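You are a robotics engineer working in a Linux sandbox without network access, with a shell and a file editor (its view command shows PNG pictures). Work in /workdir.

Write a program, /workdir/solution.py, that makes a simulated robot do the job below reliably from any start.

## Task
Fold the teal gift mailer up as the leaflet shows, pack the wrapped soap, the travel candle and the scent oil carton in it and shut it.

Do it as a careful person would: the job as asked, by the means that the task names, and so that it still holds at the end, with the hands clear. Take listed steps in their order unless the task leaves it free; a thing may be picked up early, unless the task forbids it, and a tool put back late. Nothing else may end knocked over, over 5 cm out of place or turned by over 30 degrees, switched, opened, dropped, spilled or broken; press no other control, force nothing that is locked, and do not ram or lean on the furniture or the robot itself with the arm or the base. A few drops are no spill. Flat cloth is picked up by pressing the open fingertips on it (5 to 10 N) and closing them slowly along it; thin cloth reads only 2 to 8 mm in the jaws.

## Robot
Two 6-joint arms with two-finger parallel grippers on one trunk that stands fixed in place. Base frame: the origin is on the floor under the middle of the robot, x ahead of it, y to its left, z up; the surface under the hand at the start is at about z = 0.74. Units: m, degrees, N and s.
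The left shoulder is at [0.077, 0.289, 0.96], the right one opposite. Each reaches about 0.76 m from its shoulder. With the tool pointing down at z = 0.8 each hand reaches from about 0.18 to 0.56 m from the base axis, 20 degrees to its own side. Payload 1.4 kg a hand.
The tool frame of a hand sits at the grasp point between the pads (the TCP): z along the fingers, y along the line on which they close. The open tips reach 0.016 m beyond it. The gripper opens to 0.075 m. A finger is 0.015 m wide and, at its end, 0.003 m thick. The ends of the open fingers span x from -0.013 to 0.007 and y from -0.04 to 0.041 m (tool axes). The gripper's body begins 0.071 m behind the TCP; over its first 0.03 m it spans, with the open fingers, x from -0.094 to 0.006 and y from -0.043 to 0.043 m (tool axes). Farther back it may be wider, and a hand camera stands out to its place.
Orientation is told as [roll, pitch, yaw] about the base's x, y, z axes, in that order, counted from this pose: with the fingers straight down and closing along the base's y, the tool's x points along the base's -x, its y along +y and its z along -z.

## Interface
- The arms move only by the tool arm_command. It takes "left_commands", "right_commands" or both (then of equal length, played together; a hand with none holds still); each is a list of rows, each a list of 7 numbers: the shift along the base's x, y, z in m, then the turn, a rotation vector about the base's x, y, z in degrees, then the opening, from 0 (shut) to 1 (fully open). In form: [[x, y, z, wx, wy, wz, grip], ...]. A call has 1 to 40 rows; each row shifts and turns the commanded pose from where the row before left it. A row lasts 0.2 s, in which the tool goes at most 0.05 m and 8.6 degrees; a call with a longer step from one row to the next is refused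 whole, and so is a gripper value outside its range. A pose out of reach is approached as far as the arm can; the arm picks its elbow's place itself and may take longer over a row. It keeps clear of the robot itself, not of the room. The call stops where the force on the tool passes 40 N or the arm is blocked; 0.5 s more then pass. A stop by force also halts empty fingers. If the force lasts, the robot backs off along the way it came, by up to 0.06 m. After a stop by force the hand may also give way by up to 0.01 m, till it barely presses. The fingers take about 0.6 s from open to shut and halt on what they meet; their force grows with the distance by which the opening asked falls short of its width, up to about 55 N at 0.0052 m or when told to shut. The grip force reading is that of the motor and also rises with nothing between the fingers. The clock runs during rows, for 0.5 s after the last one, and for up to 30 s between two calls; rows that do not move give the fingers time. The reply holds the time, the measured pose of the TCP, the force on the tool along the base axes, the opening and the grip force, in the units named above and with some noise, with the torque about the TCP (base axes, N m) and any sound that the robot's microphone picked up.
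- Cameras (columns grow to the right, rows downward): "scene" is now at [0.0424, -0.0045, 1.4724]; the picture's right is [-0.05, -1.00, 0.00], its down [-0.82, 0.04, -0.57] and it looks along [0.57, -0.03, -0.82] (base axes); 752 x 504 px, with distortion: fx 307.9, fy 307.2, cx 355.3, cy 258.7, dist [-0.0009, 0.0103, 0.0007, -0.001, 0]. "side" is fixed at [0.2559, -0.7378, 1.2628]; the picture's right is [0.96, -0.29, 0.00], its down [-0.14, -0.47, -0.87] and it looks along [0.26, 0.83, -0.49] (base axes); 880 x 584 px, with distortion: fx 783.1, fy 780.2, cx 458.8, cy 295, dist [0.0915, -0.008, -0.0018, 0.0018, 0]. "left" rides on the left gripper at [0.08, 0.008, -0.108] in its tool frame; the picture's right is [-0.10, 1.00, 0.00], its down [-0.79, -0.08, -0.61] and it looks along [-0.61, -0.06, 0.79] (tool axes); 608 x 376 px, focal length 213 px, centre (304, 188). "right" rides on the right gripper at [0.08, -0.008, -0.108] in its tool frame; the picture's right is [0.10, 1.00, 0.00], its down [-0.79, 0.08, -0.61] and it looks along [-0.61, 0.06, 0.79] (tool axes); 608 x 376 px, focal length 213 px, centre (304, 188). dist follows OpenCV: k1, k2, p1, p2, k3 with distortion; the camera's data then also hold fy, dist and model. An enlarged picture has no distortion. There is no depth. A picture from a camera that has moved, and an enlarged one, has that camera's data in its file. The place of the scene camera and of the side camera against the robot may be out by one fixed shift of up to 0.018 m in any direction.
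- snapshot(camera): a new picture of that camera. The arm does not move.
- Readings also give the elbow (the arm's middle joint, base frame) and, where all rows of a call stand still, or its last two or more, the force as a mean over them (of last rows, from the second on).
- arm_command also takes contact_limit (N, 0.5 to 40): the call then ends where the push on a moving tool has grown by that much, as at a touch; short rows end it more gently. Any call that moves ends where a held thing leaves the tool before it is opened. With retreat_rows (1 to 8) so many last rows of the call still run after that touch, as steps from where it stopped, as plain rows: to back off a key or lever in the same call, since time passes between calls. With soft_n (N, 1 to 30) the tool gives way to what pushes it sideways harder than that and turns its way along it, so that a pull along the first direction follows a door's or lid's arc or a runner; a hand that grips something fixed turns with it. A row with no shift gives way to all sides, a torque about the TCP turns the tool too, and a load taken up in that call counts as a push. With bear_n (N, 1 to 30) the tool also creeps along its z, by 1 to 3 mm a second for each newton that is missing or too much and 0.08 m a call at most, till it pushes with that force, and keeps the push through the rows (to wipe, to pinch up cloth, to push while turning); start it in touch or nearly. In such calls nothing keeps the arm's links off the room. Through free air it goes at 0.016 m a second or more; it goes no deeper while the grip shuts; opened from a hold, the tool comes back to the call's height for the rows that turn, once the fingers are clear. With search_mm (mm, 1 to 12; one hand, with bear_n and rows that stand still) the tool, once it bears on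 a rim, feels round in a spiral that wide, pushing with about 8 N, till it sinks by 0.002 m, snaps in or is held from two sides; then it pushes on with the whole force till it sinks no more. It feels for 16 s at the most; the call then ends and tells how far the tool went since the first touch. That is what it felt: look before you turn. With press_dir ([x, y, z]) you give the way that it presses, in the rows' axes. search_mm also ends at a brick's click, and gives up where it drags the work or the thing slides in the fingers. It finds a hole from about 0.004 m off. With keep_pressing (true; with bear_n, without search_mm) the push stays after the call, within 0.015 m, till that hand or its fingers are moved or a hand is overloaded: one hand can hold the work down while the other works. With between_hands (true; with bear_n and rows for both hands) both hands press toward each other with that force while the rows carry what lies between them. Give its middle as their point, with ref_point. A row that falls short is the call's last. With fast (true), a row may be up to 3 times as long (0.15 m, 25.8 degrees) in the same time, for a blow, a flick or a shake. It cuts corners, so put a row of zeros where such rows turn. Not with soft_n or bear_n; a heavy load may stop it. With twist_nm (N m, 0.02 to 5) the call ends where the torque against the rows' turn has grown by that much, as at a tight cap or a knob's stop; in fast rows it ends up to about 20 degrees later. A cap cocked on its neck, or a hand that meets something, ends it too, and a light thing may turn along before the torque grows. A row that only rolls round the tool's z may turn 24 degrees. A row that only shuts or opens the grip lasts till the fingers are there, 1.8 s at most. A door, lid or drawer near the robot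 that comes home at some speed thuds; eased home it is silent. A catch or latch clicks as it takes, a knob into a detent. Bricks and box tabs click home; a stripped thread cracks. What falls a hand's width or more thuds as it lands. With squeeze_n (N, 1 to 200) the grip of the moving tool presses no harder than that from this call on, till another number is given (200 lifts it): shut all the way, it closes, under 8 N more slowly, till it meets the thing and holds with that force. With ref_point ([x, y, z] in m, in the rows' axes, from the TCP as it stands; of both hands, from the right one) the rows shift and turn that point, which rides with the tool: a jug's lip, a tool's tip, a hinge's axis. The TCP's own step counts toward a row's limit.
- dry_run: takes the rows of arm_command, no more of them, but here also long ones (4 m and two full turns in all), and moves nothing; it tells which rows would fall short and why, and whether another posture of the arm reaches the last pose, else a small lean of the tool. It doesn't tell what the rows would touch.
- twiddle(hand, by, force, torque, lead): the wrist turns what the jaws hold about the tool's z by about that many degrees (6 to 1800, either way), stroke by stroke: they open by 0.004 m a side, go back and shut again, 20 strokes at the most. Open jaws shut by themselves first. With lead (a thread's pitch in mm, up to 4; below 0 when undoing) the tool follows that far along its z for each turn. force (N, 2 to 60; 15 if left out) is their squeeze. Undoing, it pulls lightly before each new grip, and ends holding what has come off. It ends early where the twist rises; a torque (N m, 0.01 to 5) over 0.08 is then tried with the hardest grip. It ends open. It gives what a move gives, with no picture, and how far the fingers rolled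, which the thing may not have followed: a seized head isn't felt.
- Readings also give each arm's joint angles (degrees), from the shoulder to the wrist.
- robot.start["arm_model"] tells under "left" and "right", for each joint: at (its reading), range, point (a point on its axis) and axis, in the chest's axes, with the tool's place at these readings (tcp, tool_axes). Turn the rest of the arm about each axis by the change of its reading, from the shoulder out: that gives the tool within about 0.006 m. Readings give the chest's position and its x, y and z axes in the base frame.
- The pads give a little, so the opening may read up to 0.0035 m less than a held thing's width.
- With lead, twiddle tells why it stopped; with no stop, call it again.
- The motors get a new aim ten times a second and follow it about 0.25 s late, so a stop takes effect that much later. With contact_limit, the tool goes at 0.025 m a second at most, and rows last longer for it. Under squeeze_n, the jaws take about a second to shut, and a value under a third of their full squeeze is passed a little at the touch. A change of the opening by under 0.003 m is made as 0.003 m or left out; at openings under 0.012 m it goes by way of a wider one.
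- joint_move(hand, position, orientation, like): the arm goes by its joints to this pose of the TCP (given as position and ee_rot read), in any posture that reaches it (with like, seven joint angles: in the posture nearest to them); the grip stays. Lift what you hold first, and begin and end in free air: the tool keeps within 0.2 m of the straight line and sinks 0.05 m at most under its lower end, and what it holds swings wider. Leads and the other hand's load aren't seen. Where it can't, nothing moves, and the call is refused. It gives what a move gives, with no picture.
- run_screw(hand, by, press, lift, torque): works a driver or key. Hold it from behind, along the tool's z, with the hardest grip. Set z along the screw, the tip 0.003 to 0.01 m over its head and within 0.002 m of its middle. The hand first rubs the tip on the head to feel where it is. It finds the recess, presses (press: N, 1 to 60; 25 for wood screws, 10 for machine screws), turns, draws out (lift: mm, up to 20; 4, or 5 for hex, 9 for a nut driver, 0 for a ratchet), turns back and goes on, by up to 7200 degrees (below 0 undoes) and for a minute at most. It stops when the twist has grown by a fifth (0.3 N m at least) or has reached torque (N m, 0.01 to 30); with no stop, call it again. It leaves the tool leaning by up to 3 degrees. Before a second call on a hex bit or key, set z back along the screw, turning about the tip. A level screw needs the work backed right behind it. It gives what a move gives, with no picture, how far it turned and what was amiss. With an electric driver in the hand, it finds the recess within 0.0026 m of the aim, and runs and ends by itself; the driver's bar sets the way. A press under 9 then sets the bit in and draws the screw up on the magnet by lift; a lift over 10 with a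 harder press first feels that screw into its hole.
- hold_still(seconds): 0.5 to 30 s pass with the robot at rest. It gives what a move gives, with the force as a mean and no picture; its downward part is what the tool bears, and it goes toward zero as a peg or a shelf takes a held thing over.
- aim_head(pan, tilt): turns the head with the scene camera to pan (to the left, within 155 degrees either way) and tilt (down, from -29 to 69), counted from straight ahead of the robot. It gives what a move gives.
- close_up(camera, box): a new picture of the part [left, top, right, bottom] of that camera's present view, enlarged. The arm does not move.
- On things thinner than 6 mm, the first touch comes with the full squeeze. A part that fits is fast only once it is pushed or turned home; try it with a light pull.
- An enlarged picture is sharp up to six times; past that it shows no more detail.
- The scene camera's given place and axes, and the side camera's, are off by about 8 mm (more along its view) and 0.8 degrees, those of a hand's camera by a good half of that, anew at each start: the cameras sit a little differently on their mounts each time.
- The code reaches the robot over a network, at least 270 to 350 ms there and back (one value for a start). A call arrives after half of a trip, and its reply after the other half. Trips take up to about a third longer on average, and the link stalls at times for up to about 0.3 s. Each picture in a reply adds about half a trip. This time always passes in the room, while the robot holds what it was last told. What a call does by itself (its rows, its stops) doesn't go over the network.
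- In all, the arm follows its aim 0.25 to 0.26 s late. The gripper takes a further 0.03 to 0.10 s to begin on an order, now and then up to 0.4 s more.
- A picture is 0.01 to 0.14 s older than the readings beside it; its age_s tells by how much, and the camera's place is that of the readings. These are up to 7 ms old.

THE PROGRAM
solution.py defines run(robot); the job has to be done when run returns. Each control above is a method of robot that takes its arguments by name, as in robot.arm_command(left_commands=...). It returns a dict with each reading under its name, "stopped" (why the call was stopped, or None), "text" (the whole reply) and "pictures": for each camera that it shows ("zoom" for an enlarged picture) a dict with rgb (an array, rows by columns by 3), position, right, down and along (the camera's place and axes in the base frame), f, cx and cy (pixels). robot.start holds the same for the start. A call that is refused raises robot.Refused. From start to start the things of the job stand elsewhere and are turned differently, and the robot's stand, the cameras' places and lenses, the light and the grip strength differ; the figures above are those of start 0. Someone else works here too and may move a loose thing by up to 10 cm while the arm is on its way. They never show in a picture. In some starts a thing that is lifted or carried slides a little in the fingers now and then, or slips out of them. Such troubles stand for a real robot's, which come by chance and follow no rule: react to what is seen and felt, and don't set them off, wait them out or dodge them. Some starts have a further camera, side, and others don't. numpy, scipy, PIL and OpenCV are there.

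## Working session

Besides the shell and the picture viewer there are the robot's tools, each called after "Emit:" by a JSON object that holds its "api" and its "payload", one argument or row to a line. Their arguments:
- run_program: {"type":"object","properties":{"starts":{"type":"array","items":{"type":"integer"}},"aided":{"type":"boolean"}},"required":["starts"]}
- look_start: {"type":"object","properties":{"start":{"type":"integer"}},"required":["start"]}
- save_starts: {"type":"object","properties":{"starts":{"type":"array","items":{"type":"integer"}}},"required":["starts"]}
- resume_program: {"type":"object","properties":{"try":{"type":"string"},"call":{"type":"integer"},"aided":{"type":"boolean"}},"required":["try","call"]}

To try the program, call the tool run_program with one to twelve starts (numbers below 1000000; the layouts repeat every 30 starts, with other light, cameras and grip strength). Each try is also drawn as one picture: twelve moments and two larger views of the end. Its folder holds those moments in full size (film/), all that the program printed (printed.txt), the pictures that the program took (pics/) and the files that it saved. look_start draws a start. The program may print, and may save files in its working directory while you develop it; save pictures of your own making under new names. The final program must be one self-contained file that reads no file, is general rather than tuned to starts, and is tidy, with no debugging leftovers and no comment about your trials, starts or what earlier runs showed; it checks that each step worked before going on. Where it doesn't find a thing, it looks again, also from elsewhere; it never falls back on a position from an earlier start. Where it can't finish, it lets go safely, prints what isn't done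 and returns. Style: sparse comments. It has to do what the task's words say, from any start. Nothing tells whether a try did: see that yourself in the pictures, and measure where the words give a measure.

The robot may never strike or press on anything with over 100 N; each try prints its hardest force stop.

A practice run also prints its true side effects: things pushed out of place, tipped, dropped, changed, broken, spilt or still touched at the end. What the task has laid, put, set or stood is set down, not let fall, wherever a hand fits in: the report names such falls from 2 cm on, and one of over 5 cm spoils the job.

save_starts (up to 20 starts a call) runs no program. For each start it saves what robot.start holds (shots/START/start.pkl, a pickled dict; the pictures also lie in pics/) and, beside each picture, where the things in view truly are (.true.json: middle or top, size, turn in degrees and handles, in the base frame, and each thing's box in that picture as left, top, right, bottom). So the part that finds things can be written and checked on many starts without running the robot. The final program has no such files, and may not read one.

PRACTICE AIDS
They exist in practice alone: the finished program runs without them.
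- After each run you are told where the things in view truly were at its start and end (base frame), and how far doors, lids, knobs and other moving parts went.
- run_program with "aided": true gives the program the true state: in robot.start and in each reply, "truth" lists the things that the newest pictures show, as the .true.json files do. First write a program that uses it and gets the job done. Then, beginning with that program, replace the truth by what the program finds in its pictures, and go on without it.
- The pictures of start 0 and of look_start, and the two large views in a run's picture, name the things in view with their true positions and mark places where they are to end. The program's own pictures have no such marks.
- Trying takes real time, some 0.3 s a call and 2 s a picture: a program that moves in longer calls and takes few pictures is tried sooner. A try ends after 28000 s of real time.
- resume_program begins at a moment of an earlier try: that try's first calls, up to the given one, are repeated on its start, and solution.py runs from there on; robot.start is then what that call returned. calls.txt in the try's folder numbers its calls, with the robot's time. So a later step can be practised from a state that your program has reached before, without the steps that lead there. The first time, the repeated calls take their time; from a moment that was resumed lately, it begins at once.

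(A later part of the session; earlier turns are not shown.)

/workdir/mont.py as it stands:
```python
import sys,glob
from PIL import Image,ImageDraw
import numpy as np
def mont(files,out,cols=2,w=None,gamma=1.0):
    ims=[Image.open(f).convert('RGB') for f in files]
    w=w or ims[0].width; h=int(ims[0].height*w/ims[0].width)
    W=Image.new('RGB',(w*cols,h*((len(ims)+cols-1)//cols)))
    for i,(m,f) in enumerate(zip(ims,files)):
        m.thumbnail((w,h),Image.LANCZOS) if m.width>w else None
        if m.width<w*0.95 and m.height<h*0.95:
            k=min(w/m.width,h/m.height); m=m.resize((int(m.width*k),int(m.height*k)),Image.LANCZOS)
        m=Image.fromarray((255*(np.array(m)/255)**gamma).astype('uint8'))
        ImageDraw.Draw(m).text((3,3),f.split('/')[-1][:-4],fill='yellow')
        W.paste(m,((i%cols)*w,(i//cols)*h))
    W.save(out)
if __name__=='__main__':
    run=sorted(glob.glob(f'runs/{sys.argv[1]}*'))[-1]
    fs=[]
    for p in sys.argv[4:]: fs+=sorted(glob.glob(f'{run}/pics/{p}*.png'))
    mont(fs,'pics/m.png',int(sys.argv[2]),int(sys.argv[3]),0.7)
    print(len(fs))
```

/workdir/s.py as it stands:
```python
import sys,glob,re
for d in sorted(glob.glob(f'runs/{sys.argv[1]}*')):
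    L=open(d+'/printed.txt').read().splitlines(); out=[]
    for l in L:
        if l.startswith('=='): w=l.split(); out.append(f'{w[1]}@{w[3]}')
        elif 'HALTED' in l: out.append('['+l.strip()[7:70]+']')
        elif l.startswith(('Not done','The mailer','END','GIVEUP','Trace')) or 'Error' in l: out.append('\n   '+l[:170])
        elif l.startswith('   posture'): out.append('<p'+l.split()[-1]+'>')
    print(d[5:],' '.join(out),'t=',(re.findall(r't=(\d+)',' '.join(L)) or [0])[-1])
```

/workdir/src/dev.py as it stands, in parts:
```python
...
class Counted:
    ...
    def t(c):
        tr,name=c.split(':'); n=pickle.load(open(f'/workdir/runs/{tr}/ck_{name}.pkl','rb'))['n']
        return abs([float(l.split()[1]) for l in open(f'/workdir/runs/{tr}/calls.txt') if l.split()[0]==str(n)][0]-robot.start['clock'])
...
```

```bash
cd /workdir && python3 s.py 087 && grep -n "HALTED\|^==\|route\|posture\|!\|look" runs/087_start145/printed.txt | head -70 | cut -c1-210
```

```text
087_start124 slide1@33 pry_side1@42 pry_side-1@50 pry_front1@58 pry_front2@66 raise_back1@74 slide2@89 fold_front1@98 fold_back1@117 fold_ears-1@135 square_walls1@154 roll_side-1@167 slide1@195 fold_ears1@204 fold_ears2@226 roll_side1@240 slide1@269 packtravelca1@279 packscentoil1@296 packwrappeds1@313 fold_tuck1@330 fold_wing-1@350 fold_wing1@382 crease_lid1@412 tuck_in1@442 
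   The mailer is folded, packed and shut. end@473 
   END front=89 back=91 lid=91 tuck=88 Lfrea=90 Lbaea=90 Lou=90 Lto=89 Lin=90 Lwi=92 Rfrea=90 Rbaea=90 Rou=90 Rto=94 Rin=86 Rwi=93 t= 89
087_start125 slide1@33 pry_side1@42 pry_side-1@50 pry_front1@58 pry_front2@66 raise_back1@74 slide2@89 fold_front1@98 [stopped in row 19 (left hand): the force on the tool passed its] fold_front2@108 fold_back1@127 fold_ears-1@145 fold_ears-2@164 square_walls1@175 roll_side-1@188 slide1@218 fold_ears1@227 fold_ears2@249 roll_side1@263 packtravelca1@293 packwrappeds1@310 packscentoil1@327 fold_tuck1@344 fold_wing-1@362 fold_wing1@395 crease_lid1@426 tuck_in1@462 press_lid1@504 
   The mailer is folded, packed and shut. end@515 
   END front=89 back=91 lid=92 tuck=88 Lfrea=90 Lbaea=90 Lou=90 Lto=93 Lin=86 Lwi=94 Rfrea=90 Rbaea=90 Rou=90 Rto=95 Rin=84 Rwi=94 t= 89
087_start126 slide1@33 pry_side1@42 pry_side-1@50 pry_front1@58 pry_front2@66 raise_back1@74 slide2@89 fold_front1@98 fold_back1@117 fold_ears-1@135 fold_ears-2@154 square_walls1@165 roll_side-1@178 slide1@205 fold_ears1@214 fold_ears2@236 roll_side1@250 slide1@280 packtravelca1@290 <p-4.9> packwrappeds1@307 packscentoil1@324 <p-5.4> fold_tuck1@341 fold_wing-1@358 fold_wing1@392 crease_lid1@425 tuck_in1@456 press_lid1@498 
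   The mailer is folded, packed and shut. end@509 
   END front=89 back=91 lid=92 tuck=88 Lfrea=90 Lbaea=90 Lou=90 Lto=81 Lin=98 Lwi=93 Rfrea=90 Rbaea=90 Rou=90 Rto=95 Rin=85 Rwi=96 t= 89
087_start128 slide1@33 pry_side1@42 pry_side-1@50 pry_front1@58 pry_front2@66 raise_back1@74 slide2@89 fold_front1@98 fold_back1@117 fold_ears-1@135 square_walls1@154 roll_side-1@167 fold_ears1@194 fold_ears2@216 roll_side1@230 [the side wall is not in the jaws] roll_side2@258 slide1@280 packtravelca1@290 packwrappeds1@307 packscentoil1@324 <p-21.7> <p-3.5> <p-30.2> <p-23.3> <p-19.1> <p-15.0> <p-11.0> <p-6.9> <p-2.7> <p-0.1> packscentoil2@330 fold_tuck1@347 fold_wing-1@364 fold_wing1@391 crease_lid1@419 [the finger is not on the wall] slide1@438 crease_lid2@447 tuck_in1@477 press_lid1@513 
   The mailer is folded, packed and shut. end@524 
   END front=89 back=91 lid=92 tuck=88 Lfrea=90 Lbaea=90 Lou=90 Lto=83 Lin=96 Lwi=94 Rfrea=90 Rbaea=90 Rou=90 Rto=95 Rin=84 Rwi=93 t= 89
087_start140 slide1@33 pry_side1@42 pry_side-1@50 pry_front1@58 pry_front2@66 raise_back1@74 fold_front1@89 fold_back1@108 fold_ears-1@126 square_walls1@145 roll_side-1@158 fold_ears1@188 fold_ears2@210 roll_side1@224 slide1@256 packtravelca1@266 packscentoil1@283 [the scent oil carton has moved] packscentoil2@294 packwrappeds1@310 fold_tuck1@327 fold_wing-1@344 fold_wing1@377 crease_lid1@403 tuck_in1@432 
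   The mailer is folded, packed and shut. end@464 
   END front=89 back=91 lid=91 tuck=88 Lfrea=90 Lbaea=90 Lou=90 Lto=81 Lin=99 Lwi=92 Rfrea=90 Rbaea=90 Rou=90 Rto=93 Rin=86 Rwi=92 t= 89
087_start143 slide1@33 pry_side1@42 pry_side-1@50 pry_front1@58 pry_front2@66 raise_back1@74 fold_front1@89 fold_back1@108 fold_ears-1@126 square_walls1@145 square_walls2@158 roll_side-1@171 slide1@201 fold_ears1@210 fold_ears2@232 roll_side1@246 packtravelca1@279 packscentoil1@296 packwrappeds1@313 fold_tuck1@330 fold_wing-1@347 fold_wing1@378 crease_lid1@413 tuck_in1@445 
   The mailer is folded, packed and shut. end@475 
   END front=89 back=91 lid=91 tuck=88 Lfrea=90 Lbaea=90 Lou=90 Lto=81 Lin=98 Lwi=98 Rfrea=90 Rbaea=90 Rou=90 Rto=95 Rin=84 Rwi=92 t= 89
087_start144 slide1@64 pry_side1@73 pry_side-1@81 slide2@89 pry_side-2@98 slide3@106 pry_side-3@115 slide4@123 pry_side-4@132 pry_side-5@140 pry_front1@148 pry_front2@156 raise_back1@164 fold_front1@179 fold_back1@198 fold_ears-1@216 square_walls1@235 roll_side-1@248 slide1@276 fold_ears1@285 fold_ears2@307 roll_side1@321 packtravelca1@355 packwrappeds1@372 packscentoil1@389 fold_tuck1@406 fold_wing-1@424 fold_wing1@454 crease_lid1@485 tuck_in1@515 
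   The mailer is folded, packed and shut. end@546 
   END front=89 back=91 lid=91 tuck=88 Lfrea=90 Lbaea=90 Lou=90 Lto=93 Lin=86 Lwi=93 Rfrea=90 Rbaea=90 Rou=90 Rto=95 Rin=85 Rwi=97 t= 89
087_start145 slide1@33 pry_side1@42 pry_side-1@50 pry_front1@58 pry_front2@66 raise_back1@74 slide2@89 fold_front1@98 fold_back1@117 fold_ears-1@135 square_walls1@154 slide3@167 fold_back2@176 slide4@204 [the mailer has moved] fold_back3@213 roll_side-1@239 <p0.3],> [the mailer has moved] fold_front2@245 [the mailer has moved] square_walls2@253 [the mailer has moved] fold_ears-2@259 fold_ears-3@270 roll_side-2@281 <p-11.8> [the mailer has moved] fold_front3@287 <p-5.5> [the mailer has moved] fold_ears-4@293 roll_side-3@308 <p-26.7> [the mailer has moved] roll_side-4@314 <p-42.2> [the mailer has moved] fold_front4@320 <p-67.3> [stopped in row 40 (right hand): the arm was blocked (hand on so] 
   Not done: the mailer is not folded, not packed, not shut (the front wall does not stay up). end@329 
   END front=67 back=78 lid=62 Lfrea=-15 Lbaea=-8 Lin=14 Lwi=24 Rfrea=74 Rbaea=70 Rin=14 t= 67
3:  look 33 [467.7 242.2  -7.7] 0.93/375  | off [20.7 19.2  1.3] 
4:== slide1 call 33 t=64
5:   route [467.7 242.2  -7.7] [428. 220.  12.] 4
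6:  look 42 [435.9 221.4   5.7] 0.95/365  | off [20.9 18.4  0.7] 
7:== pry_side1 call 42 t=87
10:  look 50 [435.7 221.1   5.8] 0.96/369 Lin=14 Rto=4 | off [20.7 19.1  0.8] 
11:== pry_side-1 call 50 t=105
14:  look 58 [435.4 221.4   5.6] 0.95/365 Rin=12 | off [20.4 18.4  0.6] 
15:== pry_front1 call 58 t=128
18:  look 66 [435.9 220.9   5.7] 0.95/367 front=8 | off [20.9 18.9  0.7] 
19:== pry_front2 call 66 t=148
22:  look 74 [436.  220.7   5.7] 0.87/334 front=21 | off [21.  18.7  0.7] 
23:== raise_back1 call 74 t=169
26:  look 89 [434.2 221.7   7. ] 0.87/304 front=16 back=40 tuck=-4 Lwi=6 Rbaea=5 | off [21.2 18.7  1. ] tuck -4!=0 Lwi 6!=12
27:== slide2 call 89 t=212
28:   route [434.2 221.7   7. ] [412. 156.   4.] 8
29:  look 98 [411.7 164.8   5.1] 0.88/312 back=35 tuck=1 Rin=15 Rwi=6 | off [21.7 17.8  1.1] Lwi 7!=12
30:== fold_front1 call 98 t=237
32:  look 117 [414.  165.    4.1] 0.93/383 front=82 Lfrea=-22 Rfrea=-22 | off [22.  18.   1.1] 
33:== fold_back1 call 117 t=279
35:  look 135 [412.7 166.5   4.5] 0.87/372 back=86 tuck=-1 Lbaea=-13 Rbaea=-11 Rwi=-3 | off [21.7 18.5  0.5] Lwi 6!=12
36:== fold_ears-1 call 135 t=321
40:  look 154 [413.1 166.5   4.5] 0.83/359 front=75 back=71 lid=4 Lwi=13 Rfrea=84 Rbaea=87 Rto=7 Rin=9 Rwi=1 | off [22.1 18.5  1.5] 
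41:== square_walls1 call 154 t=373
42:  look 167 [413.7 168.    4.2] 0.85/367 front=82 back=82 | off [21.7 18.   1.2] lid 5!=1
43:== slide3 call 167 t=412
44:   route [413.7 168.    4.2] [420. 100.   2.] 4
45:  look 176 [413.6 132.1   3.8] 0.86/368 back=67 lid=1 Lto=-4 Lin=20 Lwi=9 | off [22.6 18.1  0.8] Lto -4!=0 Lin 20!=14 Rin 8!=16
46:== fold_back2 call 176 t=434
48:  look 204 [399.2 132.7   8.7] 0.84/355 back=77 lid=27 Lto=1 Lin=14 Lwi=11 | off [22.2 17.7  0.7] lid 27!=23
49:== slide4 call 204 t=486
50:   route [399.2 132.7   8.7] [412. 108.   4.] 3
52:   HALTED the mailer has moved
53:  look 213 [402.6 134.8   6.4] 0.88/366 back=62 Lbaea=-7 | off [22.6 17.8  0.4] back 62!=67 lid 28!=22
54:== fold_back3 call 213 t=508
55:  ! 228 arm_command stopped in row 4 (left hand): the force on the tool passed its limit at 41 N (the readings are from after the stop); the commanded pose is now the measured one []
56:  ! 229 arm_command stopped in row 10 (left hand): the force on the tool passed its limit at 40 N (the readings are from after the stop); the commanded pose is now the measured one []
57:  ! 231 arm_command stopped in row 4 (left hand): the force on the tool passed its limit at 42 N (the readings are from after the stop); the commanded pose is now the measured one []
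58:  ! 233 arm_command stopped in row 2 (left hand): the force on the tool passed its limit at 40 N (the readings are from after the stop); the commanded pose is now the measured one []
60:  look 239 [400.7 126.8   6.9] 0.78/328 back=97 lid=14 tuck=11 Lwi=15 Rbaea=84 Rwi=-6 | off [22.7 17.8  0.9] back 97!=71 lid 14!=64 tuck 11!=-1 Lwi 15!=11 Rin 8!=14
61:== roll_side-1 call 239 t=567
62:   posture (array([368.2, 179.2, 742.5]), array([[-1. , -0. ,  0.3],
66:   HALTED the mailer has moved
67:  look 245 [412.5 112.3   4.5] 0.69/246 front=68 back=107 lid=2 tuck=15 Lfrea=-14 Lbaea=-13 Rto=4 Rwi=-2 | off [22.5 18.3  0.5] back 107!=74 lid 2!=65 tuck 15!=2 Lbaea -13!=-8 Lwi 17!=11
68:== fold_front2 call 245 t=581
70:   HALTED the mailer has moved
71:  look 251 [455.7 107.5  -9.6] 0.23/78 front=108 back=98 lid=16 tuck=-15 Lfrea=41 Lbaea=6 Lou=52 Lto=-4 Lin=1 Lwi=18 Rfrea=50 Rbaea=6 Rou=65 Rin=13 Rwi=6 | off [-38.3 -55.5   1.4] front 108!=69 lid 16!=66 tu
72:  look 253 [516.5 182.4  -9.5] 0.62/287 front=69 back=95 lid=59 tuck=4 Lfrea=-16 Lbaea=-10 Lou=-1 Lto=-1 Lin=17 Lwi=9 Rfrea=84 Rbaea=87 Rou=-1 Rwi=2 | off [22.5 19.4  1.5] lid 59!=66 Lin 17!=14
73:== square_walls2 call 253 t=596
75:   HALTED the mailer has moved
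76:  look 259 [527.2 196.2 -12.2] 0.77/378 lid=65 tuck=2 Lbaea=-7 Rbaea=67 | off [21.2 20.2  0.8] 
77:== fold_ears-2 call 259 t=618
81:  look 270 [543.3 214.   -5.4] 0.74/363 front=71 | off [21.3 20.   0.6] Lin 17!=14 Lwi 9!=24
82:== fold_ears-3 call 270 t=650
86:  look 281 [554.6 227.7   1.9] 0.76/370 Rbaea=70 | off [21.6 20.7  0.9] Lwi 9!=25
87:== roll_side-2 call 281 t=680
88:   posture  -11.8
90:   HALTED the mailer has moved
91:  look 287 [582.2 204.4   2.2] 0.73/361 front=65 back=84 Lfrea=-13 Rfrea=68 Rto=8 | off [22.2 21.4  1.2] Lwi 9!=25
92:== fold_front3 call 287 t=693
93:   posture (25, -45, 0) -5.5
95:   HALTED the mailer has moved
96:  look 293 [608.8 230.4  17.7] 0.83/385 front=71 back=76 Lfrea=-18 | off [20.8 21.4  0.7] Lwi 9!=25
97:== fold_ears-4 call 293 t=709
102:  look 308 [642.2 239.4  19.6] 0.76/375 front=83 back=90 Lto=4 Lin=12 Rfrea=91 Rto=5 | off [21.2 22.4  0.6] Lwi 9!=25
103:== roll_side-3 call 308 t=750
104:   posture  -26.7
106:   HALTED the mailer has moved
107:  look 314 [704.  218.4  14. ] 0.78/389 back=85 Rfrea=88 | off [22.  23.4  1. ] 
108:== roll_side-4 call 314 t=764
```

View /workdir/runs/086_start140/film.png

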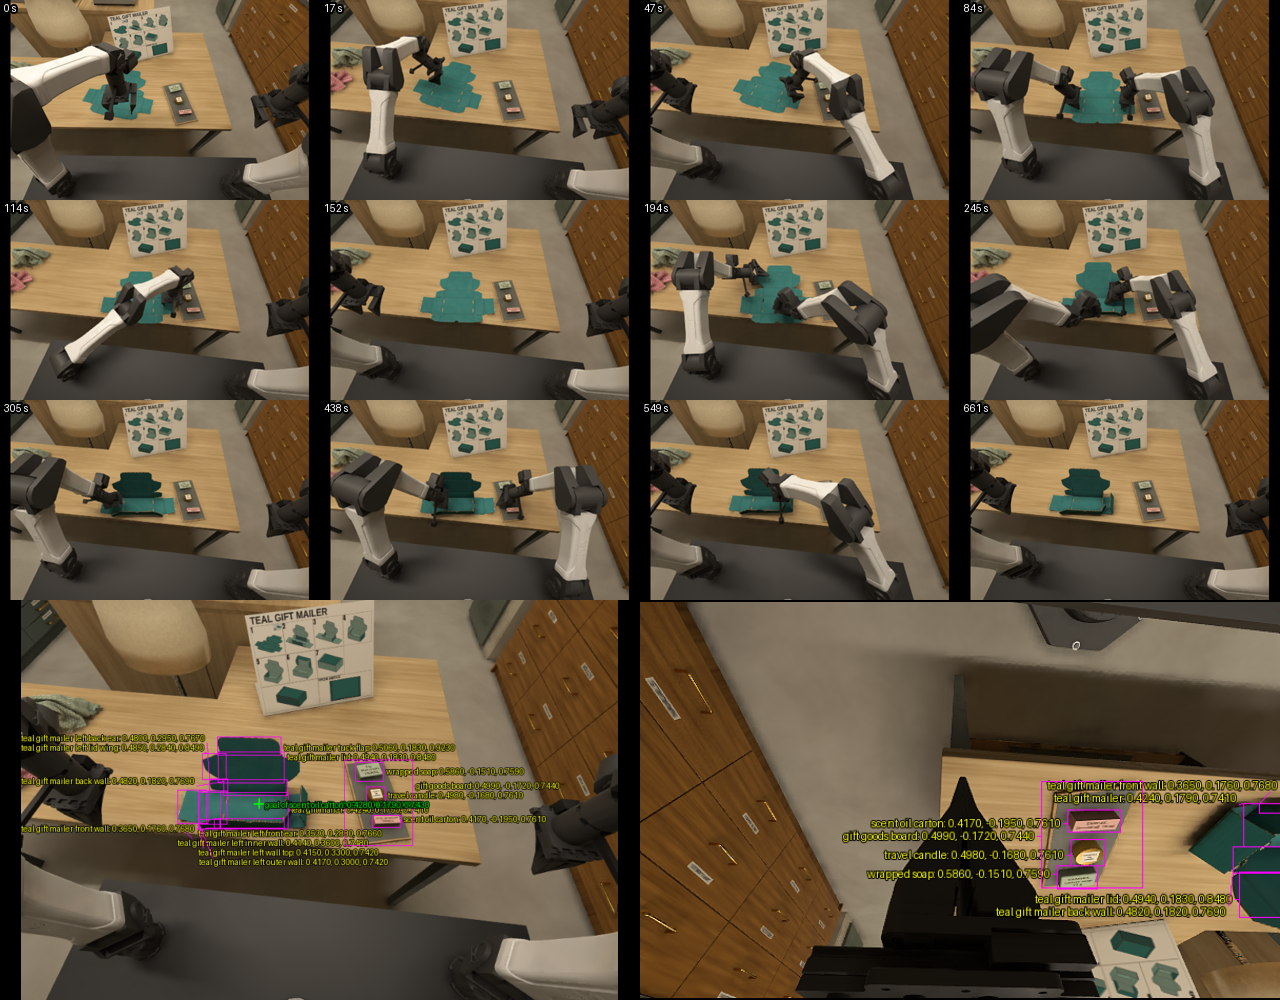

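```bash
cd /workdir && f(){ awk '{printf "%s%s(%.1f) ", $1, substr($4,1,1), $2-p; p=$2} END{print ""}' $1 | tr ' ' '\n' | sed -n "$2" | tr '\n' ' '; echo; }; f runs/086_start140/calls.txt 120,215p; echo; f runs/087_start140/calls.txt 140,190p; sed -n '/== square_walls1/,/== fold_ears1/p' runs/087_start140/printed.txt | cut -c1-200; diff runs/086_start140/solution.py solution.py | grep -v '# dev' | grep '^[<>]' | head -12
```

```text
120a(1.8) 121a(3.5) 122c(0.3) 123a(5.4) 124c(0.3) 125a(4.0) 126a(4.7) 127c(0.3) 128a(4.4) 129a(2.4) 130a(3.5) 131a(5.6) 132a(2.9) 133a(2.6) 134a(4.5) 135a(2.8) 136a(3.0) 137a(3.8) 138c(0.3) 139a(6.1) 140c(0.4) 141a(4.8) 142a(3.4) 143c(0.3) 144a(2.0) 145a(5.2) 146a(3.9) 147a(3.2) 148a(3.9) 149a(2.0) 150a(3.9) 151c(0.3) 152a(6.0) 153c(0.3) 154a(4.9) 155a(3.3) 156c(0.3) 157a(1.9) 158a(5.1) 159a(3.8) 160a(3.3) 161a(3.4) 162a(2.1) 163a(3.8) 164c(0.3) 165a(5.3) 166c(0.3) 167a(4.0) 168a(4.9) 169c(0.3) 170a(1.7) 171a(2.1) 172a(6.2) 173a(1.4) 174a(1.4) 175a(1.4) 176a(1.6) 177a(2.7) 178a(3.8) 179a(2.0) 180a(3.3) 181a(4.9) 182a(2.1) 183a(1.4) 184a(5.2) 185a(3.5) 186c(0.3) 187a(6.2) 188c(0.3) 189a(1.8) 190a(3.0) 191a(1.2) 192a(1.1) 193a(2.6) 194a(3.2) 195c(0.3) 196a(7.3) 197c(0.3) 198a(1.8) 199a(3.2) 200a(1.2) 201a(2.3) 202a(3.6) 203c(0.3) 204a(6.8) 205c(0.3) 206a(1.8) 207a(3.2) 208a(1.3) 209a(2.2) 210a(3.6) 211c(0.3) 212a(6.5) 213c(0.4) 214a(1.7) 215a(3.3) 

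140a(4.4) 141c(0.4) 142a(2.9) 143a(3.1) 144a(3.4) 145c(0.3) 146a(6.1) 147c(0.3) 148a(4.8) 149a(3.4) 150c(0.3) 151a(2.0) 152a(5.3) 153a(3.8) 154a(3.3) 155a(3.6) 156a(2.1) 157a(3.9) 158c(0.3) 159a(5.3) 160c(0.3) 161a(4.0) 162a(4.7) 163c(0.3) 164a(1.7) 165a(2.1) 166a(6.2) 167c(0.3) 168a(1.6) 169c(0.3) 170a(1.6) 171a(2.1) 172c(0.3) 173a(1.9) 174c(0.3) 175a(2.8) 176a(3.8) 177a(2.0) 178c(0.3) 179a(3.5) 180a(4.8) 181c(0.3) 182a(2.2) 183c(0.3) 184a(1.6) 185c(0.3) 186a(5.6) 187a(3.5) 188c(0.3) 189a(6.2) 190c(0.3) 
== square_walls1 call 145 t=351
  look 158 [422.5 124.2   5. ] 0.86/371 front=84 back=86 Lwi=8 Rwi=-1 | off [-3.5 14.2 -0. ] Lwi 8!=11
== roll_side-1 call 158 t=390
   table -0.6
  under r:[  -1. -203.    1.] F[ 0.9  2.1 -1.3] | front=85 back=86 Rbaea=88 |  
  rolled r:[ -1. -91.  52.] F[-0.5 -0.3 -2.8] | Rfrea=91 Rbaea=91 Rou=90 Rto=91 Rin=32 | [427. 111.   5.] 
  bent r:[  0. -83.  45.] F[ 0.3 -0.4 -2.1] | Rfrea=89 Rbaea=89 Rou=88 Rto=94 Rin=34 | [427. 111.   5.] 
  down 1.0 30.6 r:[  4. -78.  30.] F[ 0.6  0.5 -3.6] | front=86 Rfrea=91 Rbaea=91 Rou=90 Rto=98 Rin=49 | [427. 111.   5.] 
  down 3.0 31.3 r:[  3. -78.  22.] F[-0.3 -0.1 -2.7] | Rin=53 | [427. 111.   5.] 
  ! 175 arm_command stopped in row 5 (right hand): the held thing left the tool; the commanded pose is now the measured one []
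  pinched 8.6 r:[ -2. -90.  17.] F[-0.1 -0.3  0.1] | front=85 Rfrea=90 Rbaea=90 Rto=69 Rin=111 | [427. 111.   5.] 
  tilt 0 8.6 r:[ -5. -87.  18.] F[  0.4  -0.3 -16.9] | front=82 | [424. 111.   6.] 
  tilt 9 11.9 r:[ -6. -87.  18.] F[ -0.3  -6.2 -13.2] | Rou=90 Rto=79 Rin=102 | [424. 111.   6.] 
  ! 184 arm_command None ['heard: click, click']
  tilt 14 15.1 r:[ -6. -89.  18.] F[ -0.3  -6.3 -12.3] | Rto=81 Rin=99 | [424. 111.   6.] 
  look 188 [426.2 133.1   6.6] 0.86/315 front=87 Rou=90 Rto=80 Rin=100 | off [-3.8 14.1  0.6] Lwi 8!=11
== fold_ears1 call 188 t=455
< 
<             except Halted:
>             except Halted as why:
< 
< 
< 
< 
< 
< 
<             except Halted:
>             except Halted as why:
> # ======== dev harness
```

```bash
cd /workdir && ls runs/086_start140/pics | grep png | tr '\n' ' ' && python3 -c "
from mont import mont
import glob
mont([f'runs/086_start140/pics/{n}_zoom.png' for n in (164,186,188,195,203,211)],'pics/m1.png',3,500,0.7)"
```

```text
000_left.png 000_right.png 000_scene.png 000_side.png 003_scene.png 004_zoom.png 005_scene.png 007_left.png 010_left.png 013_left.png 015_left.png 018_left.png 021_left.png 025_right.png 027_right.png 030_right.png 032_right.png 035_right.png 038_right.png 040_zoom.png 041_zoom.png 044_zoom.png 048_zoom.png 054_zoom.png 057_zoom.png 065_zoom.png 068_zoom.png 076_zoom.png 078_zoom.png 086_zoom.png 088_zoom.png 096_zoom.png 098_zoom.png 112_zoom.png 115_zoom.png 118_zoom.png 133_zoom.png 136_zoom.png 139_zoom.png 153_zoom.png 155_zoom.png 159_zoom.png 172_zoom.png 174_zoom.png 177_zoom.png 186_zoom.png 189_zoom.png 192_zoom.png 201_zoom.png 203_zoom.png 207_zoom.png 225_zoom.png 228_zoom.png 235_zoom.png 237_zoom.png 244_zoom.png 246_zoom.png 252_zoom.png 255_zoom.png 261_zoom.png 263_zoom.png 270_zoom.png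 272_zoom.png 278_zoom.png 280_zoom.png 287_zoom.png 289_zoom.png 295_zoom.png 298_zoom.png 304_zoom.png Traceback (most recent call last):
  File "<string>", line 4, in <module>
    mont([f'runs/086_start140/pics/{n}_zoom.png' for n in (164,186,188,195,203,211)],'pics/m1.png',3,500,0.7)
    ~~~~^^^^^^^^^^^^^^^^^^^^^^^^^^^^^^^^^^^^^^^^^^^^^^^^^^^^^^^^^^^^^^^^^^^^^^^^^^^^^^^^^^^^^^^^^^^^^^^^^^^^^
  File "/workdir/mont.py", line 5, in mont
    ims=[Image.open(f).convert('RGB') for f in files]
         ~~~~~~~~~~^^^
    fp = builtins.open(filename, "rb")
FileNotFoundError: [Errno 2] No such file or directory: 'runs/086_start140/pics/164_zoom.png'
```

View /workdir/pics/m1.png

```text
The path /workdir/pics/m1.png does not exist. Please provide a valid path.
```

```bash
cd /workdir && cat > pz.py <<'E'
import sys,glob
from mont import mont
def zooms(run):
    calls=[int(l.split()[0]) for l in open(f'runs/{run}/calls.txt') if 'close_up' in l]
    return dict(zip(calls,sorted(glob.glob(f'runs/{run}/pics/*_zoom.png'))))
if __name__=='__main__':
    z=zooms(sys.argv[1]); print(list(z))
    if len(sys.argv)>2: mont([z[int(n)] for n in sys.argv[2:]],'pics/m1.png',3,480,0.7)
E
python3 pz.py 086_start140 164 186 188 195 203 211
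```

```text
[4, 32, 33, 35, 37, 42, 44, 50, 52, 58, 60, 66, 68, 74, 76, 87, 89, 92, 105, 107, 110, 122, 124, 127, 138, 140, 143, 151, 153, 156, 164, 166, 169, 186, 188, 195, 197, 203, 205, 211, 213, 219, 221, 227, 229, 235, 237, 243, 245, 251, 253, 259]
```

View /workdir/pics/m1.png

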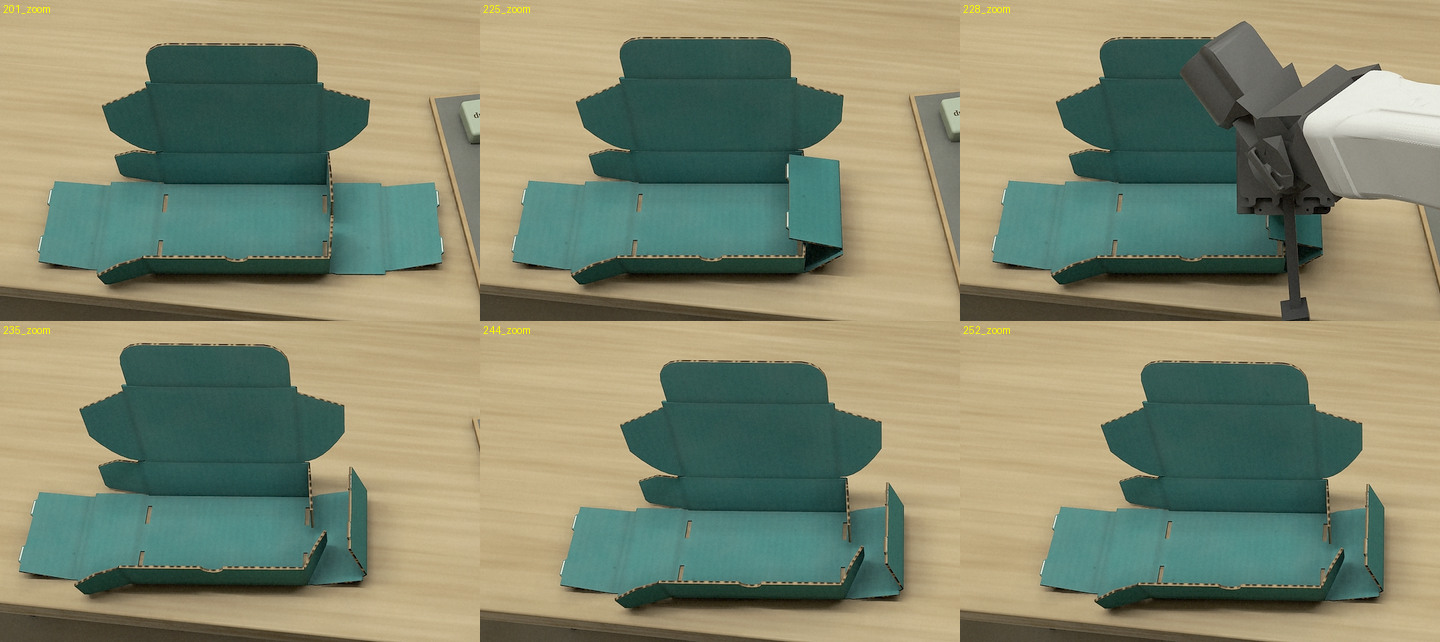

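```bash
cd /workdir && cat > solution.py <<'E'
def show(r,tag):
    print(tag,{k:v for k,v in r.items() if k in('heard','stopped','clock','right_finger_gap','right_finger_force','right_contact_force')})
    print('   ',{t['name'][17:]:t['now'] for t in r.get('truth',[]) if 'now' in t and ('right' in t['name'] or t['name'].endswith(('front wall','back wall')))})
def run(robot):
    print(robot.start['text'][:1500])
    show(robot.start,'start')
    show(robot.snapshot(camera='scene'),'pic')
    show(robot.snapshot(camera='right'),'pic')
    show(robot.hold_still(seconds=1),'still')
    show(robot.snapshot(camera='scene'),'pic')
E
```

```text
(no output)
```

Emit:
{"api": "resume_program", "payload": {
  "try": "086_start140",
  "call": 183,
  "aided": true
}}

```text
start 140: the program ran to its end; ended at 478 s after 4 calls; force stops 0; side effects: gift mailer right side is still touched; gift mailer right inner is still touched; picture: runs/088_start140/film.png
truly, at the start (base frame, m): teal gift mailer middle [0.504, 0.196, 0.741], turned -102.0 degrees; wrapped soap middle [0.586, -0.151, 0.759], turned 107.0 degrees; teal gift mailer inside top [0.508, 0.195, 0.743], turned -102.0 degrees; travel candle middle [0.498, -0.168, 0.761], turned 104.0 degrees; scent oil carton middle [0.417, -0.195, 0.761], turned 99.0 degrees; teal gift mailer right front ear middle [0.403, 0.101, 0.741], turned to -0.0 degrees (shut 90.0, open 0.0); teal gift mailer front wall middle [0.425, 0.213, 0.741], turned to 0.0 degrees (shut 90.0, open 0.0); teal gift mailer right outer wall middle [0.48, 0.078, 0.741], turned to -0.0 degrees (shut 90.0, open 0.0); teal gift mailer right wall top middle [0.474, 0.047, 0.741], turned to 0.0 degrees (shut 90.0, open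 0.0); teal gift mailer right inner wall middle [0.468, 0.018, 0.741], turned to 0.0 degrees (shut 90.0, open 0.0); teal gift mailer left front ear middle [0.449, 0.324, 0.741], turned to -0.0 degrees (shut 90.0, open 0.0); teal gift mailer right back ear middle [0.56, 0.069, 0.741], turned to 0.0 degrees (shut 90.0, open 0.0); teal gift mailer back wall middle [0.584, 0.18, 0.741], turned to -0.0 degrees (shut 90.0, open 0.0); teal gift mailer left outer wall middle [0.529, 0.315, 0.741], turned to -0.0 degrees (shut 90.0, open 0.0); teal gift mailer left wall top middle [0.535, 0.345, 0.741], turned to 0.0 degrees (shut 90.0, open 0.0); teal gift mailer right lid wing middle [0.643, 0.064, 0.741], turned to 0.0 degrees (shut 90.0, open 0.0)
truly, at the end (base frame, m): teal gift mailer middle [0.42, 0.119, 0.741], turned -83.0 degrees; wrapped soap middle [0.586, -0.151, 0.759], turned 107.0 degrees; teal gift mailer inside top [0.424, 0.12, 0.743], turned -83.0 degrees; travel candle middle [0.498, -0.168, 0.761], turned 104.0 degrees; scent oil carton middle [0.417, -0.195, 0.761], turned 99.0 degrees; teal gift mailer right inner wall middle [0.431, 0.033, 0.771], turned to 99.9 degrees (shut 90.0, open 0.0); teal gift mailer right outer wall middle [0.432, 0.027, 0.769], turned to 90.5 degrees (shut 90.0, open 0.0); teal gift mailer right wall top middle [0.432, 0.031, 0.797], turned to 80.5 degrees (shut 90.0, open 0.0); teal gift mailer right front ear middle [0.398, 0.026, 0.77], turned to 90.0 degrees (shut 90.0, open 0.0); teal gift mailer right back ear middle [0.465, 0.034, 0.77], turned to 90.0 degrees (shut 90.0, open 0.0); teal gift mailer front wall middle [0.363, 0.112, 0.769], turned to 83.1 degrees (shut 90.0, open 0.0); teal gift mailer right lid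 wing middle [0.498, 0.027, 0.849], turned to 0.0 degrees (shut 90.0, open 0.0); teal gift mailer back wall middle [0.477, 0.127, 0.769], turned to 83.7 degrees (shut 90.0, open 0.0); teal gift mailer lid middle [0.485, 0.128, 0.848], turned to 0.8 degrees (shut 90.0, open 0.0); teal gift mailer tuck flap middle [0.492, 0.129, 0.924], turned to -0.0 degrees (shut 90.0, open 0.0); teal gift mailer left front ear middle [0.342, 0.223, 0.767], turned to -15.9 degrees (shut 90.0, open 0.0)
truly, parts that move: teal gift mailer right front ear turns from 90 (shut) to 0 (open) degrees: -0 at the start, -31.1 to 166.5 on the way, 90 at the end; teal gift mailer front wall turns from 90 (shut) to 0 (open) degrees: 0 at the start, 0 to 148.4 on the way, 83.1 at the end; teal gift mailer right outer wall turns from 90 (shut) to 0 (open) degrees: -0 at the start, -0.1 to 91 on the way, 90.5 at the end; teal gift mailer right wall top turns from 90 (shut) to 0 (open) degrees: 0 at the start, 0 to 83.4 on the way, 80.5 at the end; teal gift mailer right inner wall turns from 90 (shut) to 0 (open) degrees: 0 at the start, 0 to 111.2 on the way, 99.9 at the end; teal gift mailer left front ear turns from 90 (shut) to 0 (open) degrees: -0 at the start, -31.1 to -0 on the way, -15.9 at the end; teal gift mailer right back ear turns from 90 (shut) to 0 (open) degrees: 0 at the start, -25.6 to 164.9 on the way, 90 at the end; teal gift mailer back wall turns from 90 (shut) to 0 (open) degrees: -0 at the start, -0 to 148.4 on the way, 83.7 at the end
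clock: 474.4
left_position: [0.2498, 0.4523, 0.9368]
left_ee_rot: [2.5, -2.0, -1.9]
left_contact_force: [-0.5, 0.0, -0.6]
left_moment: [0.01, -0.01, 0.04]
left_finger_gap: 0.0
left_finger_force: 41.6
left_joint angles: [-32.3, -0.6, 0.0, 114.8, 62.7, 90.9, -34.1]
left_elbow: [0.0748, 0.3089, 1.224]
right_position: [0.4164, 0.0351, 0.774]
right_ee_rot: [-10.4, -25.4, 8.6]
right_contact_force: [-1.5, -2.5, 16.3]
right_moment: [1.77, -0.22, 0.11]
right_finger_gap: 0.0144
right_finger_force: 37.0
right_joint angles: [48.2, 54.5, 0.0, 72.8, 39.5, 114.1, 39.1]
right_elbow: [0.216, -0.1248, 1.113]
right joints allow a turn about the tool's z of: [80.0, -160.0]
chest position: [-0.0001, -0.0, 0.9601]
chest axes: [[1.0, 0.0, 0.0003], [0.0, 1.0, 0.0001], [-0.0003, -0.0001, 1.0]]
head pan, tilt: [6.1, 60.1]
heard: click, click
start {'stopped': None, 'clock': 474.4, 'right_contact_force': [-1.5, -2.5, 16.3], 'right_finger_gap': 0.0144, 'right_finger_force': 37.0, 'heard': 'click, click'}
    {'right inner wall': 99.9, 'right outer wall': 90.5, 'right wall top': 80.5, 'right front ear': 90.0, 'right back ear': 90.0, 'front wall': 82.6, 'right lid wing': 0.0, 'back wall': 83.5}
pic {'stopped': None}
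    {'right inner wall': 99.9, 'right outer wall': 90.5, 'right wall top': 80.5, 'right front ear': 90.0, 'right back ear': 90.0, 'front wall': 82.7, 'right lid wing': 0.0, 'back wall': 83.5}
pic {'stopped': None}
    {'right inner wall': 99.9, 'right outer wall': 90.5, 'right wall top': 80.5, 'right front ear': 90.0, 'right back ear': 90.0, 'front wall': 82.8, 'right lid wing': 0.0, 'back wall': 83.5}
still {'stopped': None, 'clock': 477.1, 'right_contact_force': [-1.3, -1.3, 16.4], 'right_finger_gap': 0.0144, 'right_finger_force': 36.5}
    {'right inner wall': 99.9, 'right outer wall': 90.5, 'right wall top': 80.5, 'right front ear': 90.0, 'right back ear': 90.0, 'front wall': 83.0, 'right lid wing': 0.0, 'back wall': 83.6}
pic {'stopped': None}
    {'right inner wall': 99.9, 'right outer wall': 90.5, 'right wall top': 80.5, 'right front ear': 90.0, 'right back ear': 90.0, 'front wall': 83.1, 'right lid wing': 0.0, 'back wall': 83.7}
```

```bash
cd /workdir && cat > cs.py <<'E'
import sys
L=[l.split() for l in open(f'runs/{sys.argv[1]}/calls.txt')]; a,b=int(sys.argv[2]),int(sys.argv[3]); p=0; out=[]
for w in L:
    n,t=int(w[0]),float(w[1])
    if a<=n<=b: out.append(f'[{n}{w[3][0]}]' if w[3]!='arm_command' else f'{t-p:.1f}')
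    p=t
print(' '.join(out))
E
python3 cs.py 086_start125 70 200; echo; python3 cs.py 087_start125 70 200; echo; python3 cs.py 086_start126 70 210
```

```text
2.4 2.5 2.1 3.2 [74c] 7.3 [76c] 3.6 4.7 2.2 1.6 3.1 5.2 3.5 3.6 2.0 4.3 [87c] 5.6 [89c] 5.8 [91c] 2.6 2.5 1.3 3.9 [96c] 7.7 [98c] 6.2 4.4 [101c] 2.4 1.4 1.4 1.5 1.4 1.7 1.4 1.6 2.5 1.4 2.4 4.1 [114c] 6.1 [116c] 5.1 4.2 [119c] 2.0 2.4 2.1 2.0 2.6 1.5 2.0 1.4 5.3 1.8 3.7 [131c] 5.3 [133c] 4.0 5.0 [136c] 4.5 2.4 3.4 5.7 2.8 2.7 4.5 2.9 3.0 3.7 [147c] 6.8 [149c] 5.1 3.4 [152c] 2.0 2.5 2.0 2.1 2.6 1.5 2.1 1.4 5.3 1.8 3.7 [164c] 6.2 [166c] 5.0 3.4 [169c] 2.0 2.4 2.0 2.1 2.6 1.4 2.1 1.5 5.3 1.8 3.8 [181c] 5.9 [183c] 5.0 3.4 [186c] 2.1 2.4 2.0 2.0 2.7 1.4 2.0 1.7 5.2 1.9 3.7 [198c] 1.6 1.3

2.4 2.5 2.0 3.3 [74c] 7.5 [76c] 3.6 4.4 2.3 [80c] 1.8 3.1 5.3 3.4 [85c] 3.9 2.0 4.3 [89c] 5.8 [91c] 5.8 [93c] 2.7 2.4 1.5 3.7 [98c] 7.6 [100c] 6.1 4.5 1.0 2.7 3.2 2.6 3.7 [108c] 7.6 [110c] 6.3 4.6 [113c] 2.8 1.4 1.4 1.5 1.4 1.4 1.5 1.6 [122c] 2.7 1.4 2.4 4.3 [127c] 6.6 [129c] 5.1 4.0 [132c] 2.0 2.4 2.1 2.0 2.7 1.4 2.1 1.4 [141c] 5.4 1.9 3.7 [145c] 5.5 [147c] 3.8 4.8 [150c] 4.4 [152c] 2.6 3.3 5.8 [156c] 3.0 2.6 4.5 [160c] 3.0 3.0 3.5 [164c] 5.5 [166c] 3.8 4.5 [169c] 4.0 [171c] 3.1 3.0 3.3 [175c] 6.5 [177c] 5.2 3.4 [180c] 2.0 5.3 3.9 3.3 4.0 2.1 3.6 [188c] 5.4 [190c] 3.9 4.8 [193c] 1.8 2.1 5.7 [197c] 1.6 [199c] 1.6

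2.4 2.5 2.3 3.0 [74c] 7.6 [76c] 3.9 4.6 2.3 1.6 3.0 5.7 3.5 3.6 2.0 4.5 [87c] 5.6 [89c] 6.0 [91c] 3.2 2.0 1.6 3.9 [96c] 7.9 [98c] 7.0 4.4 [101c] 2.9 1.4 1.4 1.5 1.4 1.4 1.4 1.7 2.4 1.5 2.4 4.3 [114c] 6.4 [116c] 5.5 4.2 [119c] 2.0 2.5 2.2 2.0 2.7 1.4 2.1 1.6 1.0 5.3 2.0 3.9 [132c] 5.4 [134c] 3.8 5.5 [137c] 4.2 2.5 3.4 5.7 2.8 2.7 4.5 2.8 3.0 4.1 [148c] 5.8 [150c] 3.8 5.7 [153c] 4.2 2.5 3.8 4.5 2.6 3.1 3.8 [161c] 5.9 [163c] 3.8 5.6 [166c] 4.3 2.4 3.9 4.4 2.7 3.0 3.9 [174c] 5.8 [176c] 3.8 5.7 [179c] 4.2 2.5 3.8 4.5 2.6 3.1 3.8 [187c] 5.8 [189c] 3.8 5.7 [192c] 4.2 2.5 3.8 4.5 2.6 3.1 3.8 [200c] 2.6 1.3
```

```bash
cd /workdir && python3 - <<'E'
from pz import *
a,b=zooms('086_start125'),zooms('086_start126')
mont([a[n] for n in (131,147,164)]+[b[n] for n in (132,148,161)],'pics/m1.png',3,480,0.7)
E
sed -n '/== fold_back1/,/== roll_side-1/p' runs/087_start125/printed.txt | cut -c1-220;sed -n '/== fold_back1/,/== roll_side-1/p' runs/087_start126/printed.txt | cut -c1-220
```

```text
== fold_back1 call 127 t=309
  peak l:[15. 57. 31.] F[ -8.    0.3 -16.1] r:[ -17. -120.    2.] F[ -0.1  -0.9 -22.1] | front=84 back=149 lid=2 Lfrea=-29 Lbaea=-27 Rfrea=-29 Rbaea=-27 | [415. 179.   4.] 
  look 145 [430.4 175.2   3.4] 0.85/363 back=86 tuck=-1 Lbaea=-12 Rbaea=-12 Rin=11 Rwi=-4 | off [16.4 -3.8 -1.6] Lwi 6!=10
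== fold_ears-1 call 145 t=353
  ear 86 r:[ 17. -94.  19.] F[ 0.1  0.8 -0.1] | back=85 Lbaea=-12 Rbaea=88 | [414. 179.   5.] 
  ear 164 r:[-44. -56.  19.] F[-0.9  0.7 -0.3] | front=78 Rfrea=165 Rbaea=45 | [414. 179.   5.] 
  ear 164 r:[ 48. -52.  25.] F[ 0.8  0.3 -0.3] | back=73 Rfrea=88 Rbaea=164 | [414. 179.   5.] 
  look 164 [430.3 175.    3.3] 0.84/360 front=77 back=71 Lto=0 Lin=14 Lwi=11 Rfrea=78 Rbaea=88 Rto=7 Rin=8 Rwi=0 | off [16.3 -4.  -1.7] 
== fold_ears-2 call 164 t=405
  ear 164 r:[-46. -56.  20.] F[-0.9  0.4 -0.3] | Rfrea=171 Rbaea=87 | [414. 179.   5.] 
  look 175 [430.6 174.8   3.3] 0.86/372 Rfrea=93 | off [16.6 -3.2 -1.7] 
== square_walls1 call 175 t=433
  look 188 [431.6 174.7   2.8] 0.84/362 front=84 back=83 | off [16.6 -3.3 -1.2] lid 5!=1
== roll_side-1 call 188 t=473
== fold_back1 call 117 t=278
  peak l:[14. 58. 33.] F[ -7.1  -0.7 -17.7] r:[ -16. -122.    3.] F[  0.1   0.1 -22.2] | front=84 back=149 lid=2 Lfrea=-30 Lbaea=-27 Rfrea=-30 Rbaea=-27 | [415. 247.  14.] 
  look 135 [415.3 229.7  14. ] 0.89/382 back=86 Lbaea=-13 Lin=14 Rbaea=-11 Rin=9 Rwi=-2 | off [  0.3 -17.3   1. ] Lwi 7!=11
== fold_ears-1 call 135 t=324
  ear 86 r:[ 20. -95.  22.] F[ 0.5  1.9 -0.4] | back=85 Lbaea=-13 Rbaea=86 | [415. 247.  13.] 
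  ear 164 r:[-42. -58.  19.] F[-1.2  0.8 -0.7] | front=78 Rfrea=160 Rbaea=44 | [415. 247.  13.] 
  ear 164 r:[ 50. -57.  27.] F[ 1.1  0.9 -1.1] | back=71 Rfrea=86 Rbaea=162 | [415. 247.  13.] 
  look 154 [415.  229.4  13.9] 0.91/392 front=77 back=70 Lwi=11 Rfrea=81 Rbaea=85 Rto=7 Rwi=2 | off [ -0.  -17.6   0.9] 
== fold_ears-2 call 154 t=376
  ear 164 r:[-45. -57.  19.] F[-1.3  0.3 -0.1] | lid=1 Rfrea=169 Rbaea=86 | [415. 247.  13.] 
  look 165 [415.3 229.3  13.9] 0.89/384 Rfrea=91 | off [ -0.7 -17.7   0.9] 
== square_walls1 call 165 t=405
  look 178 [415.4 229.2  13.7] 0.87/374 front=83 back=84 lid=4 | off [  0.4 -16.8   0.7] 
== roll_side-1 call 178 t=447
```

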